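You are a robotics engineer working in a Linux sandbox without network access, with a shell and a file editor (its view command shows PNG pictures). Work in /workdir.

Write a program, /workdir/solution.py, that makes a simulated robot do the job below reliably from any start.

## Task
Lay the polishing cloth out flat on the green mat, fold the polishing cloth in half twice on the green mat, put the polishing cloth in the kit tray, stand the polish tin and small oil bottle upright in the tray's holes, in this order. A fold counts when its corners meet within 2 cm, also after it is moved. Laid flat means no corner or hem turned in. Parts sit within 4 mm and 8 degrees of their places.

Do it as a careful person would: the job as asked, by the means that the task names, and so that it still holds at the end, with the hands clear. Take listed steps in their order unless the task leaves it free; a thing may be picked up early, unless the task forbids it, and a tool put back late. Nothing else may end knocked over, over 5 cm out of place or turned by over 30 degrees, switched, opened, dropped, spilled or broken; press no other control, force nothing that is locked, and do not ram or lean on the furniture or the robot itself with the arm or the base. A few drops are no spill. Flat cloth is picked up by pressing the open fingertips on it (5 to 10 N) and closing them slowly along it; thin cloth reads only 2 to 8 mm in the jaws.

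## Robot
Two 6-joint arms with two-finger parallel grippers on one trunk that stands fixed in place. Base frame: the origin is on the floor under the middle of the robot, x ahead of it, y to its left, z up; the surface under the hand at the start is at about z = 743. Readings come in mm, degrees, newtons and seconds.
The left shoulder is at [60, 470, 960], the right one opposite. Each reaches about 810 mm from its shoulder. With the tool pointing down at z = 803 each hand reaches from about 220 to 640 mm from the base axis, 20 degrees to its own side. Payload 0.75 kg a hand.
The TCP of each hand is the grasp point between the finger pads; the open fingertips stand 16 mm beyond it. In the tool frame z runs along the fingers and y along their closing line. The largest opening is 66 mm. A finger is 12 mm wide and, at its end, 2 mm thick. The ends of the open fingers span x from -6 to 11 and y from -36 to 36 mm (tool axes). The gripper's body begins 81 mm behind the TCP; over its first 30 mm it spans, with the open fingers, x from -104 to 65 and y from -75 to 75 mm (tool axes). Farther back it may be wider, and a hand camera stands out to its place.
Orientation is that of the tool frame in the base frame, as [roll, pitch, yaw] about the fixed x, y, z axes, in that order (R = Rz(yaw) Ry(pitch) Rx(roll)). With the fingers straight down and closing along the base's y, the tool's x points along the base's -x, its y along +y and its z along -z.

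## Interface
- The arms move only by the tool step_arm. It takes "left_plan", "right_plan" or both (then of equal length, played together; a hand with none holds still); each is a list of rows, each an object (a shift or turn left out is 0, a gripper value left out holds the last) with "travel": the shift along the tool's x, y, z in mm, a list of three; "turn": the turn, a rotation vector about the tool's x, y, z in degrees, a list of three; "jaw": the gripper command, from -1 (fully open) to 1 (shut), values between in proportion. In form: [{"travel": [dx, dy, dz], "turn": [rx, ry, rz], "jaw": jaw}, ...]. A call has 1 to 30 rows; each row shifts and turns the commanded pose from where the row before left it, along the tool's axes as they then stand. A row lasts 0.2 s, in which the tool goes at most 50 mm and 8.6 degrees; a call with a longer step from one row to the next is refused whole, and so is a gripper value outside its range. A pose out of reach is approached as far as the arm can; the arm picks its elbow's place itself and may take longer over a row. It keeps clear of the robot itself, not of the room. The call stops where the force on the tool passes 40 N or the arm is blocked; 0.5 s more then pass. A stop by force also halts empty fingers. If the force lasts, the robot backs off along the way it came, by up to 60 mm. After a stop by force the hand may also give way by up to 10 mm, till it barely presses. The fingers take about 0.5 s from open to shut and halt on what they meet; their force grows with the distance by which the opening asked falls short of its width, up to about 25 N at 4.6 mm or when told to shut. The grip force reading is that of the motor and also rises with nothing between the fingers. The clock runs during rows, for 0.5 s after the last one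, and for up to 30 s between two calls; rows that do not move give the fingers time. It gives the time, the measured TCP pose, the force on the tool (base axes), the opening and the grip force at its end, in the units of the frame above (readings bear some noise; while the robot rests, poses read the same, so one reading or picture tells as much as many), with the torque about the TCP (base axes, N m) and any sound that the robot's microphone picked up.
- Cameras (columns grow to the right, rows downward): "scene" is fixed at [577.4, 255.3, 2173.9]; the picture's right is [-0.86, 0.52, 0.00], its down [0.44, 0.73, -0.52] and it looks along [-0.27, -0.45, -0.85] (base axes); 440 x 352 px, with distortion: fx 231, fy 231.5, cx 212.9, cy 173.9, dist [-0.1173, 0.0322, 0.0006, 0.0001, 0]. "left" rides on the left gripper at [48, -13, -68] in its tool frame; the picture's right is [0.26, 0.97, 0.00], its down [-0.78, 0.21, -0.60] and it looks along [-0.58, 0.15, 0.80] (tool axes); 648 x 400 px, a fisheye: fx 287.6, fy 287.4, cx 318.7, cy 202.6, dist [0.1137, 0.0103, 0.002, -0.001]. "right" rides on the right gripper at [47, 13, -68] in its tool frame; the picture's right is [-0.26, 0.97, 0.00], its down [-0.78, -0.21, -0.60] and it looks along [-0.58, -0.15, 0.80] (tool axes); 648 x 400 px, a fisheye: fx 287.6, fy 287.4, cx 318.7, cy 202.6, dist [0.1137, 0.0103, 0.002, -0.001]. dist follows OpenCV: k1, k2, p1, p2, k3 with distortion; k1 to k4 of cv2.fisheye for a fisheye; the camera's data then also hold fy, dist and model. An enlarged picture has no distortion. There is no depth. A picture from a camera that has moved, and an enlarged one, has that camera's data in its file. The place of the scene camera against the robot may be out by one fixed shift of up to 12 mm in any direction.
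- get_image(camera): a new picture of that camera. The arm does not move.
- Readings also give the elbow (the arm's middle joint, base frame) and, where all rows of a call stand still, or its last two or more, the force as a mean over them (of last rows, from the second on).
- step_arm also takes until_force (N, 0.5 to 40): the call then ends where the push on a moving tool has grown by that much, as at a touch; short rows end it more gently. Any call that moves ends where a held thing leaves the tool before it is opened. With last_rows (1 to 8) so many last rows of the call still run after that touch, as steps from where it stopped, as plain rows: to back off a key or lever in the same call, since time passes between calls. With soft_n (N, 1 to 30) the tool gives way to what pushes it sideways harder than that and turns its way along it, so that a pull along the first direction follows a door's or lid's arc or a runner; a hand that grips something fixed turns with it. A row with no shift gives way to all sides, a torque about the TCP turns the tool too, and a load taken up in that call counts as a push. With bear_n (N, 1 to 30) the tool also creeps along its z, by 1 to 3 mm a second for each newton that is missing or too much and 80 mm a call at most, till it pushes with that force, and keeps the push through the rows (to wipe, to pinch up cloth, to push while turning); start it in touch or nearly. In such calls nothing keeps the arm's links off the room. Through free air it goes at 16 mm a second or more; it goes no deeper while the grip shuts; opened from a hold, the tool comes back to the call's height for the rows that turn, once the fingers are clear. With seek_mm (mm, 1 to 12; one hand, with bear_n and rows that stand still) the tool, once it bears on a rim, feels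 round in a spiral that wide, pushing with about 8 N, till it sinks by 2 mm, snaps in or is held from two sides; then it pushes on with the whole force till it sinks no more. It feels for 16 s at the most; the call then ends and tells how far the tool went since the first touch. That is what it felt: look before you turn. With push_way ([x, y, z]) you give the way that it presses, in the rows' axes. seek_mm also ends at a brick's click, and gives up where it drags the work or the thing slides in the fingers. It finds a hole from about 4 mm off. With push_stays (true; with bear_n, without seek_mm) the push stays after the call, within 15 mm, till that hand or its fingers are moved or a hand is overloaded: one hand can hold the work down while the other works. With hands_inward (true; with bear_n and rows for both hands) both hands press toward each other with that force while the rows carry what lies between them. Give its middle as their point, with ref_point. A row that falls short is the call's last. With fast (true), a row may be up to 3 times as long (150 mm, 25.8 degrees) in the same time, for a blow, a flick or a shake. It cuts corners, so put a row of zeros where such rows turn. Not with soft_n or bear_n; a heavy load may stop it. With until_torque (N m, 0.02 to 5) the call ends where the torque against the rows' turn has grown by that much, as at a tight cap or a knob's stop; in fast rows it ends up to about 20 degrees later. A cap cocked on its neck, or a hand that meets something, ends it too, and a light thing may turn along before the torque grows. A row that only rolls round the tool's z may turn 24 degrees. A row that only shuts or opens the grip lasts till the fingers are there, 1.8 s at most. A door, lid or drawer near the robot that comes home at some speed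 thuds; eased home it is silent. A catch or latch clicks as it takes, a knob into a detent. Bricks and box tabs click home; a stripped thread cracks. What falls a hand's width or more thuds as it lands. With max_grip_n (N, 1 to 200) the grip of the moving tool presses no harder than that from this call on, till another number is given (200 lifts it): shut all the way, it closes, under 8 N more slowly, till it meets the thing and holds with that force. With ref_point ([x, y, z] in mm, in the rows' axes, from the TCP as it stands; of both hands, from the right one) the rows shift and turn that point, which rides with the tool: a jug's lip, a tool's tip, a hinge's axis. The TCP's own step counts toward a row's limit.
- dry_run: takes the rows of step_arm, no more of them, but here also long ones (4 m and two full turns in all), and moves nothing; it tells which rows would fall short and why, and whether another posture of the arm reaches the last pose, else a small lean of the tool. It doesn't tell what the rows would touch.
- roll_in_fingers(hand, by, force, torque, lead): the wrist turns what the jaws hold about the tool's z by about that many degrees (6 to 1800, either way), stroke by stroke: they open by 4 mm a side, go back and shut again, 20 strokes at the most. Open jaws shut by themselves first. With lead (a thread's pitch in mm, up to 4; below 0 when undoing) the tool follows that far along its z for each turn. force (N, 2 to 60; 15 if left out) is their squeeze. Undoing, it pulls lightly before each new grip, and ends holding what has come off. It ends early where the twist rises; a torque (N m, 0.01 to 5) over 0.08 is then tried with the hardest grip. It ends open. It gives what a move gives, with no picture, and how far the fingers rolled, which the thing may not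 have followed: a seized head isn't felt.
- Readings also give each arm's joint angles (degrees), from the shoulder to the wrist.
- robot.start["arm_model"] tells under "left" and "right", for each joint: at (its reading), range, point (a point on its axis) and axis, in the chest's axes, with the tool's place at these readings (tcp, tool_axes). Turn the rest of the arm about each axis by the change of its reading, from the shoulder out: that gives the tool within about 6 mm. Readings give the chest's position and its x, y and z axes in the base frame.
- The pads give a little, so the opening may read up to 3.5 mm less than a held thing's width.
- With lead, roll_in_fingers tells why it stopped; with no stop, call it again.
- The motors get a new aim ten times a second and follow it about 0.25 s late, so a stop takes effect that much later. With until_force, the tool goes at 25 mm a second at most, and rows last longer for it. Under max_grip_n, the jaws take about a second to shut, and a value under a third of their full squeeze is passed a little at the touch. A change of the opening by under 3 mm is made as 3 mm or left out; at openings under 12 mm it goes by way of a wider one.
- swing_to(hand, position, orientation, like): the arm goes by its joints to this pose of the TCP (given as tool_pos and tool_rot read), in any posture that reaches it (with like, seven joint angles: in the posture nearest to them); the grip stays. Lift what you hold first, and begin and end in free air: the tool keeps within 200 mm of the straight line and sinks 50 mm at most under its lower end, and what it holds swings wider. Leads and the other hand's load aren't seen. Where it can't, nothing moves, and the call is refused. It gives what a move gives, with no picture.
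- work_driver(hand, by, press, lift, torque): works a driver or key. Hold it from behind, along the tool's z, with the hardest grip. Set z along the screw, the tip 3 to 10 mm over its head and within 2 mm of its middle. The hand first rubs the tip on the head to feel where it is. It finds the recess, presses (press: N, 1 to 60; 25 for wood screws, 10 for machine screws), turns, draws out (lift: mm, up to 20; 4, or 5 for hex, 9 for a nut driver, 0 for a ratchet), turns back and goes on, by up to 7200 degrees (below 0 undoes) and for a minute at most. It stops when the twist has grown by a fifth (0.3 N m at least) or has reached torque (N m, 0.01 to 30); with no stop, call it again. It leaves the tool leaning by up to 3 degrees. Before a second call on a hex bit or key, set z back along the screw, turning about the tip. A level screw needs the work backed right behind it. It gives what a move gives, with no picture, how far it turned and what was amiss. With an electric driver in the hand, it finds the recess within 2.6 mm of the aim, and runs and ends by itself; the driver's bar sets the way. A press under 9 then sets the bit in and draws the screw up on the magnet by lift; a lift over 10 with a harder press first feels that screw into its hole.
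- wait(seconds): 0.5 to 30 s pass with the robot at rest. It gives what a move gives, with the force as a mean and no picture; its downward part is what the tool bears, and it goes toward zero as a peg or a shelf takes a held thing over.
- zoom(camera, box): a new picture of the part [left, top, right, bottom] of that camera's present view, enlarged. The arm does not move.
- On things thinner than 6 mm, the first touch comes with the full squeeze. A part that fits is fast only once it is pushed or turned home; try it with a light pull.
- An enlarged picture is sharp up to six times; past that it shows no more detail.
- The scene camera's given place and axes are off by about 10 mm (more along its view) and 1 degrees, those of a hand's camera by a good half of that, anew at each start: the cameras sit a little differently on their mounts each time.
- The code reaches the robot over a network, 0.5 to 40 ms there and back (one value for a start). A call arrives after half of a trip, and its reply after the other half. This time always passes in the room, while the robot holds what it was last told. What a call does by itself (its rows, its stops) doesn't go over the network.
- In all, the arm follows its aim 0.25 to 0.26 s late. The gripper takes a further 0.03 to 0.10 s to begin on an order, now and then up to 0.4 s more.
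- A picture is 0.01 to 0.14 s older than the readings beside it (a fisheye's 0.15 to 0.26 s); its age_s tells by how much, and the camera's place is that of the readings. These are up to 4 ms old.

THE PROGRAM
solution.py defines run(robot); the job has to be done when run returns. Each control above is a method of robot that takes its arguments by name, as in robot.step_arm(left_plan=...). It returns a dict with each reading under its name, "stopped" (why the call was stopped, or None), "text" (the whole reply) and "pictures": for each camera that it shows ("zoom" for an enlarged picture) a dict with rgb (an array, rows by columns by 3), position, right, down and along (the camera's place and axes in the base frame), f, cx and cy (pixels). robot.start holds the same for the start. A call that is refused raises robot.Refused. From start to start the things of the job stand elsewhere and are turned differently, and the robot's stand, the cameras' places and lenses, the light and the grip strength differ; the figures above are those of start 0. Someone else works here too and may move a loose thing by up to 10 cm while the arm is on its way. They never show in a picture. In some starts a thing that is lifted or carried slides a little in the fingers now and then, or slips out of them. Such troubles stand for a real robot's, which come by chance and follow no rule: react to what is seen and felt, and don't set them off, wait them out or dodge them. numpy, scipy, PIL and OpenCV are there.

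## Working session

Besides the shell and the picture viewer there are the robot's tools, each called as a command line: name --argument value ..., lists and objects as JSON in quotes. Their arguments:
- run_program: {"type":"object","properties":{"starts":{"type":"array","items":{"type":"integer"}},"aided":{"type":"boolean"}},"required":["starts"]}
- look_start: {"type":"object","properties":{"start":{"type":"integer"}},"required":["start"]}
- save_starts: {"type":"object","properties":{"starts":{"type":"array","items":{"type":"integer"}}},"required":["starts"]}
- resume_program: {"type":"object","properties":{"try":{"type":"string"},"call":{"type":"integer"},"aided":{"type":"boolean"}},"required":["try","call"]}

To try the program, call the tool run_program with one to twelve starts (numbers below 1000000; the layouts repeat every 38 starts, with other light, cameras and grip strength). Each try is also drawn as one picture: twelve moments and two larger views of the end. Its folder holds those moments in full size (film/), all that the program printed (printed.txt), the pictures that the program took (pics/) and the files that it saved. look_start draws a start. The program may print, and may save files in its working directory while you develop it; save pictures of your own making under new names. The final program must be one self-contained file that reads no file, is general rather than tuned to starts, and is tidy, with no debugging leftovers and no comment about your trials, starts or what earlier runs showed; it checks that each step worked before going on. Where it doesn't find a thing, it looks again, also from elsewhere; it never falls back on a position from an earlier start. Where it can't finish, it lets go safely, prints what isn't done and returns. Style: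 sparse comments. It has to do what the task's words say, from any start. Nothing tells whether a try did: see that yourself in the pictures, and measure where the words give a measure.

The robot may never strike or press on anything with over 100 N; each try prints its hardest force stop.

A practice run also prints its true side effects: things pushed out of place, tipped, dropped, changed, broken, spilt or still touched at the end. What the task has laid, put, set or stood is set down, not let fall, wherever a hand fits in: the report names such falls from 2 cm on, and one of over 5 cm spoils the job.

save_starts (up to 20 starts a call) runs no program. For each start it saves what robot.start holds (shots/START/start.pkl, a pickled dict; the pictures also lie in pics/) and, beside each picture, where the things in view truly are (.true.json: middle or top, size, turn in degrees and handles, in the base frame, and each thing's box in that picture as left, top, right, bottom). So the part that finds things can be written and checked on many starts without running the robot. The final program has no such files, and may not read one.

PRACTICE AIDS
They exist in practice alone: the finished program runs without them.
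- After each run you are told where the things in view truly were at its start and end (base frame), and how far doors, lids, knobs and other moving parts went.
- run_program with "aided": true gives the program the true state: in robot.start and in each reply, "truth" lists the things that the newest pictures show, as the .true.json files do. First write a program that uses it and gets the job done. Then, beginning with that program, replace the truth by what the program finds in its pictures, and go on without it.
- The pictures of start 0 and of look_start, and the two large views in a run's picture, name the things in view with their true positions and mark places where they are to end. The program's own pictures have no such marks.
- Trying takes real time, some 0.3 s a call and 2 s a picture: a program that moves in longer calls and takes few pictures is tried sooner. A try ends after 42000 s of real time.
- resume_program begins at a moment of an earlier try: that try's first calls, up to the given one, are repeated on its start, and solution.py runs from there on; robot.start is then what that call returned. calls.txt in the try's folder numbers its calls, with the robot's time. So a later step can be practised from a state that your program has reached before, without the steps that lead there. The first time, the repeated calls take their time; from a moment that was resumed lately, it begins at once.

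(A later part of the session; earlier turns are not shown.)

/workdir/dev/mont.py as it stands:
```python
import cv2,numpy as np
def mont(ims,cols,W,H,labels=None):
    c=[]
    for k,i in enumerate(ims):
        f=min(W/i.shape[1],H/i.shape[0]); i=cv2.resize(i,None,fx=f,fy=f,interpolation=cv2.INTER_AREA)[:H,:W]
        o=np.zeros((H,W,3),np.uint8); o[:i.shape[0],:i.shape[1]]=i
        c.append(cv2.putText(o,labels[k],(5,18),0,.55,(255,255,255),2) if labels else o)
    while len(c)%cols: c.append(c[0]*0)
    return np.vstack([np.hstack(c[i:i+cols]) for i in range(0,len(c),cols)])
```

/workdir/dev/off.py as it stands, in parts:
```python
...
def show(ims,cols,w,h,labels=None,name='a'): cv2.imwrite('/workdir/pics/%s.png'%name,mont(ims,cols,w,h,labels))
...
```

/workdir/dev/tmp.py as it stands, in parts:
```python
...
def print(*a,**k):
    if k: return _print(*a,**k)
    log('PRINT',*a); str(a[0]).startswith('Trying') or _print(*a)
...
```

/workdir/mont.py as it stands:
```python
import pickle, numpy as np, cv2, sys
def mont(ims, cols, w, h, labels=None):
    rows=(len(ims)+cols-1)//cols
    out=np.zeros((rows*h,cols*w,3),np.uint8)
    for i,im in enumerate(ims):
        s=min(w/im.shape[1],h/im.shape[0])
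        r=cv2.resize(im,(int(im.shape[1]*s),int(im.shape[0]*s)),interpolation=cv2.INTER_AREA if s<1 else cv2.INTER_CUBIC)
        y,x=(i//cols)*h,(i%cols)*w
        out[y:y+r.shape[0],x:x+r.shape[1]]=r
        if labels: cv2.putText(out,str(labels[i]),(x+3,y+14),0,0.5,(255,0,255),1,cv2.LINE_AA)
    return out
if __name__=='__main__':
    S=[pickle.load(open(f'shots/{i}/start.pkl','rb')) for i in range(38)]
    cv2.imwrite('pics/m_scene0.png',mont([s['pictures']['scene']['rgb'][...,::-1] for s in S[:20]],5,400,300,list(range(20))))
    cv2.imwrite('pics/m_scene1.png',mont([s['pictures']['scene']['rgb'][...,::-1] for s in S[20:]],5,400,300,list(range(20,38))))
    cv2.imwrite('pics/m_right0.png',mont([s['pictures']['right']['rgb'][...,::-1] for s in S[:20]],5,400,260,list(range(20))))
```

View /workdir/pics/check202.png

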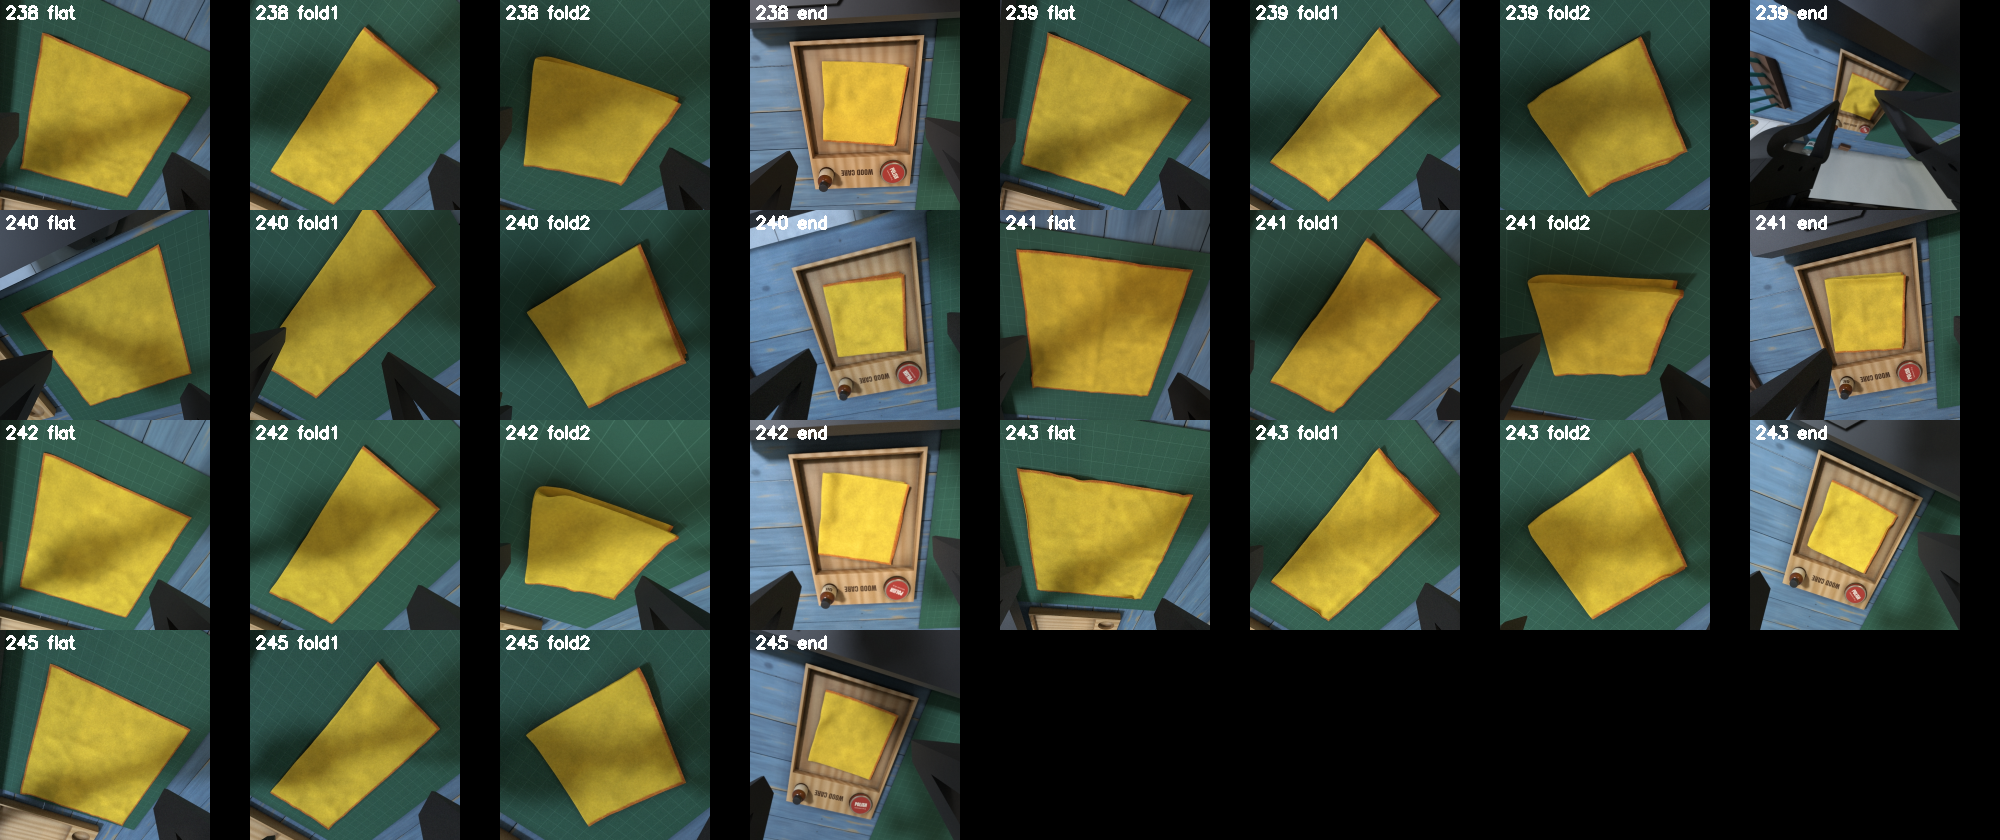

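View /workdir/pics/check200.png

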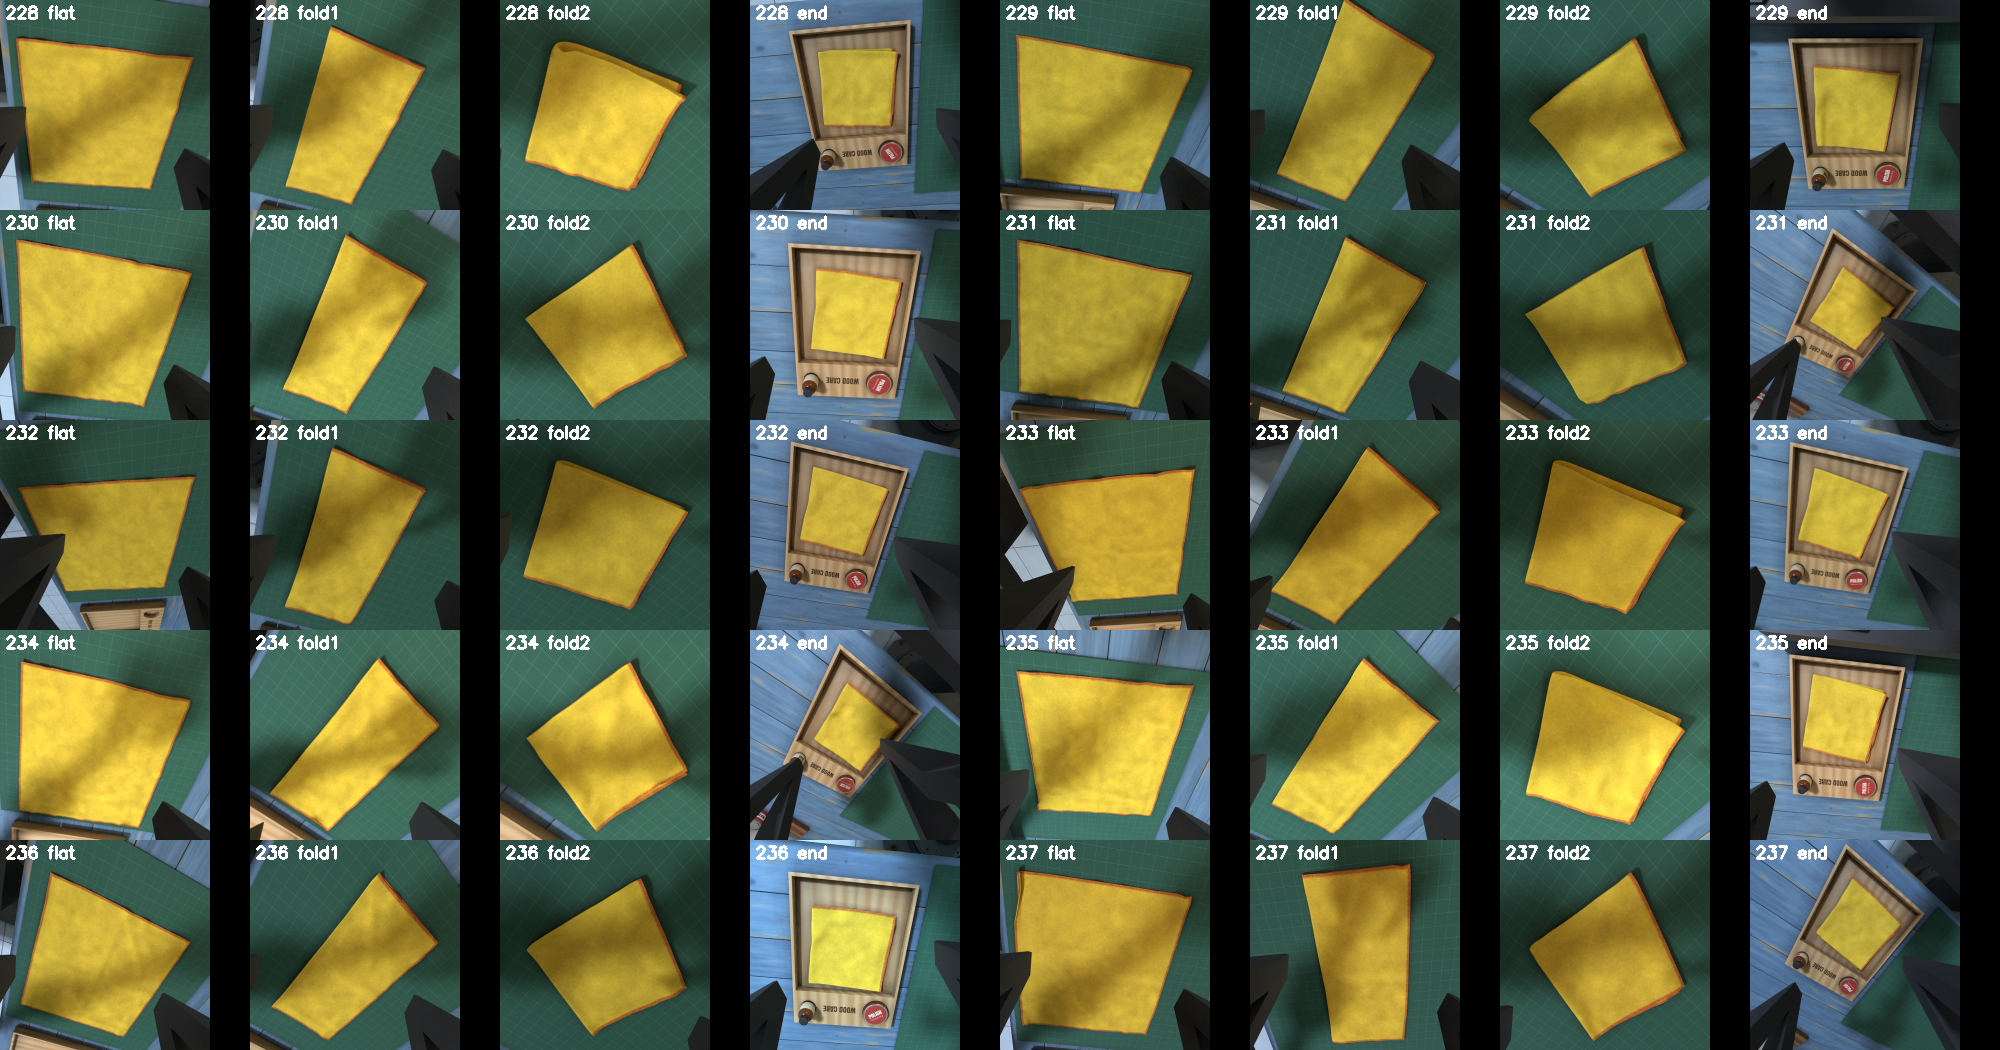

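View /workdir/pics/check199.png

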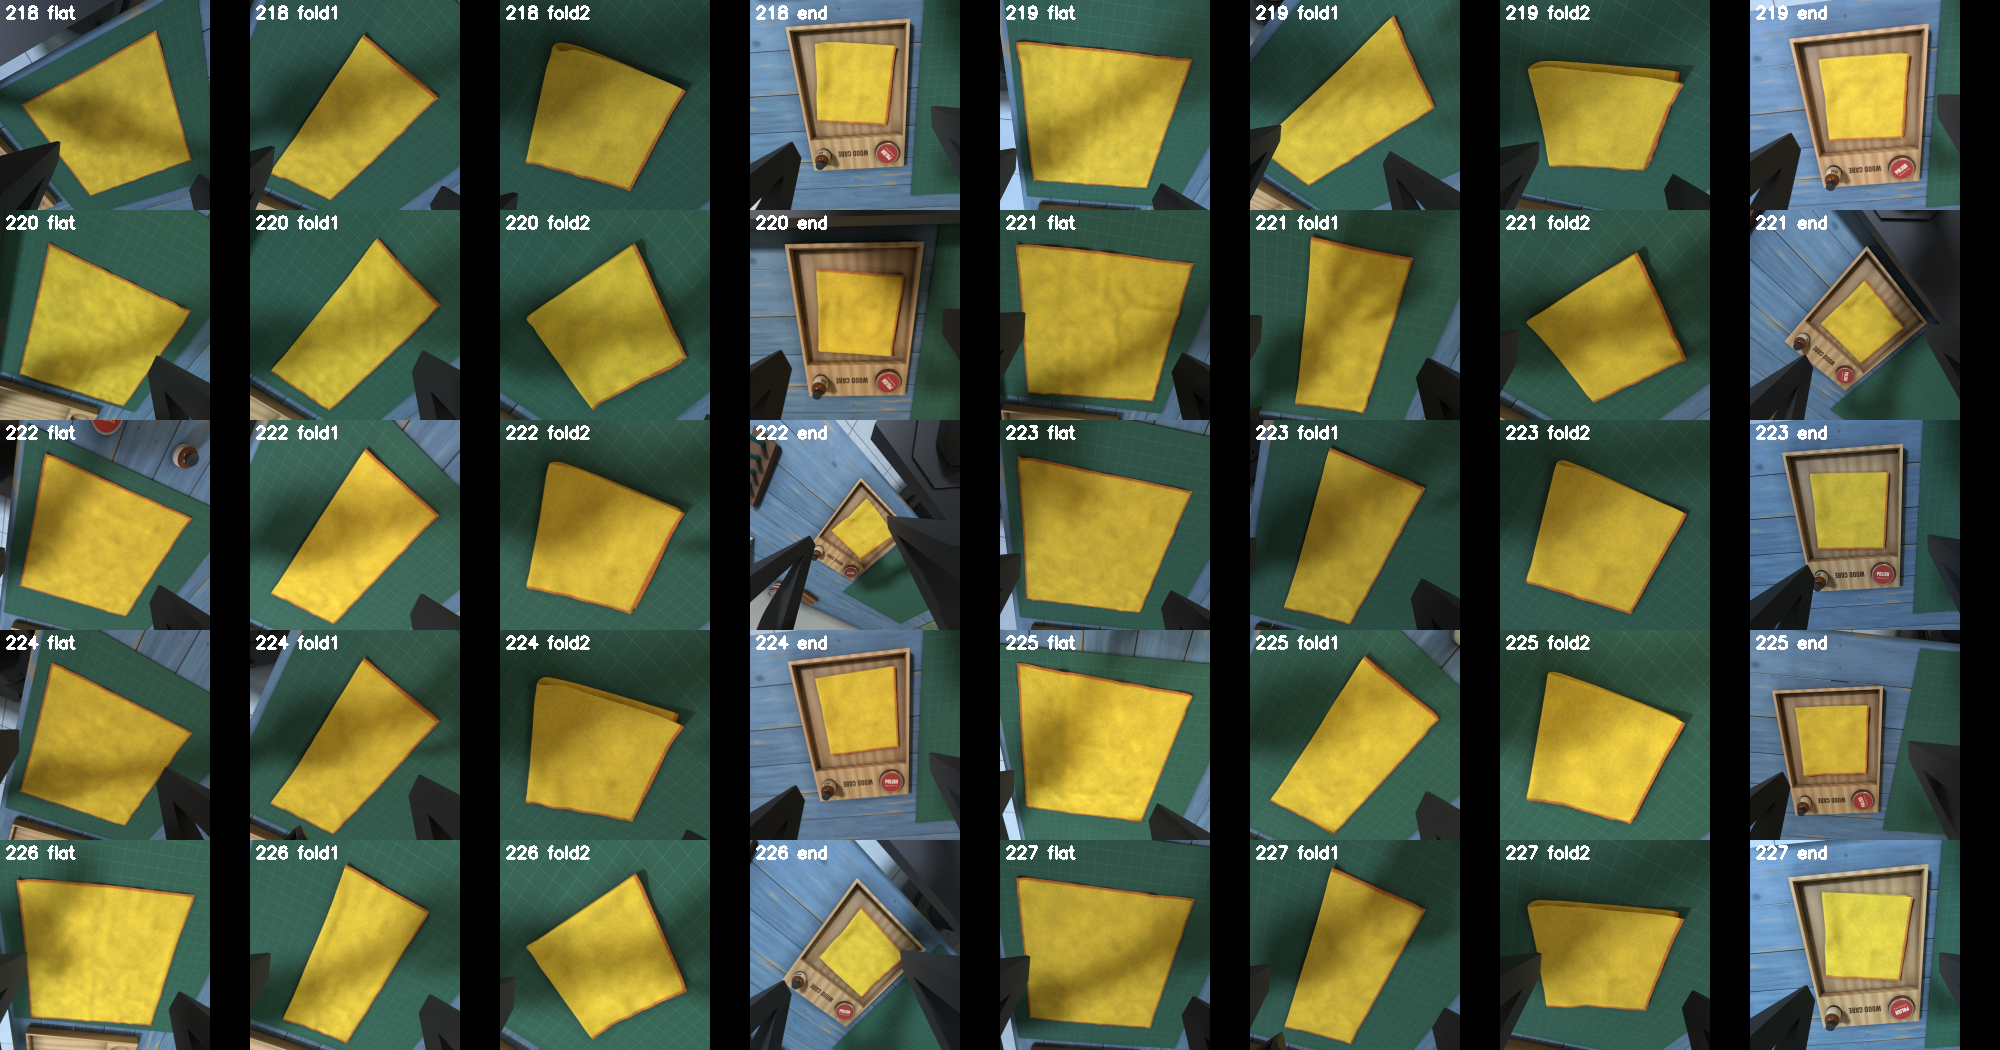

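```bash
cd /workdir/dev; timeout 40 python3 - <<'P'
from off import *
def fs(d): return sorted(glob.glob('/workdir/runs/%s/pics/*.png'%d),key=lambda f:int(os.path.basename(f).split('_')[0]))
a=fs('200_start237'); z=[x for x,y in zip(a,a[1:]) if 'zoom' in x and 'zoom' in y]
for s in(238,239,240,241,242,243,245):
    b=fs('202_start%d'%s); k=max(i for i,(x,y) in enumerate(zip(b,b[1:])) if 'zoom' in x and 'zoom' in y); print(s,len([f for f in b[k:] if 'zoom' not in f]))
    if s==239: r=[f for f in b[k:] if 'right' in f]
L=[z[-4]]+r[2:][-23:]
show([cv2.imread(f) for f in L],5,400,260,[f.split('/')[-3][-3:]+' '+os.path.basename(f)[:-4] for f in L])
P
```

```text
238 30
239 35
240 30
241 26
242 30
243 28
245 28
```

View /workdir/pics/a.png

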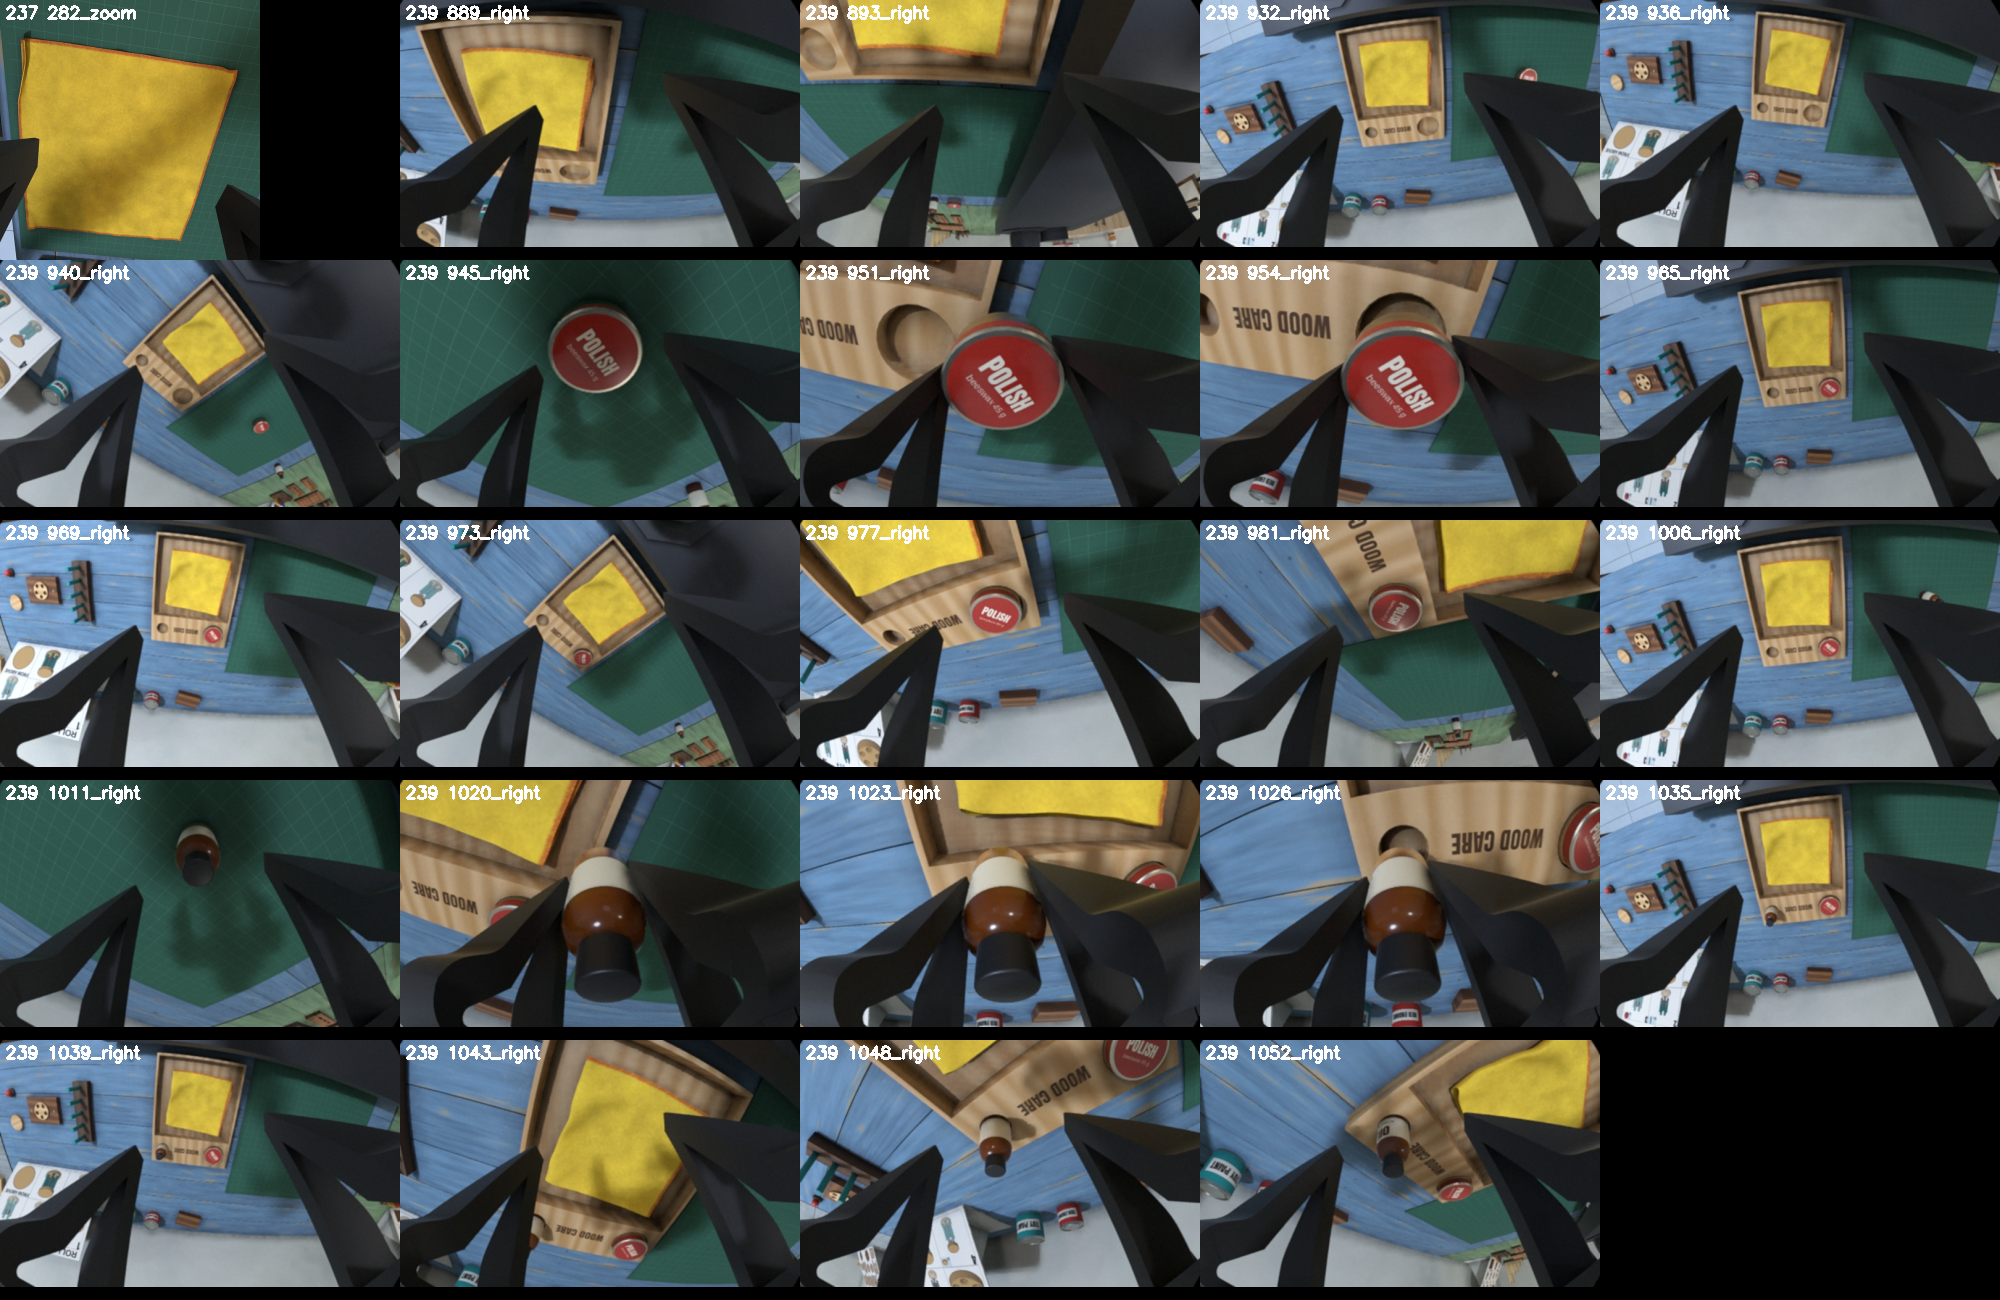

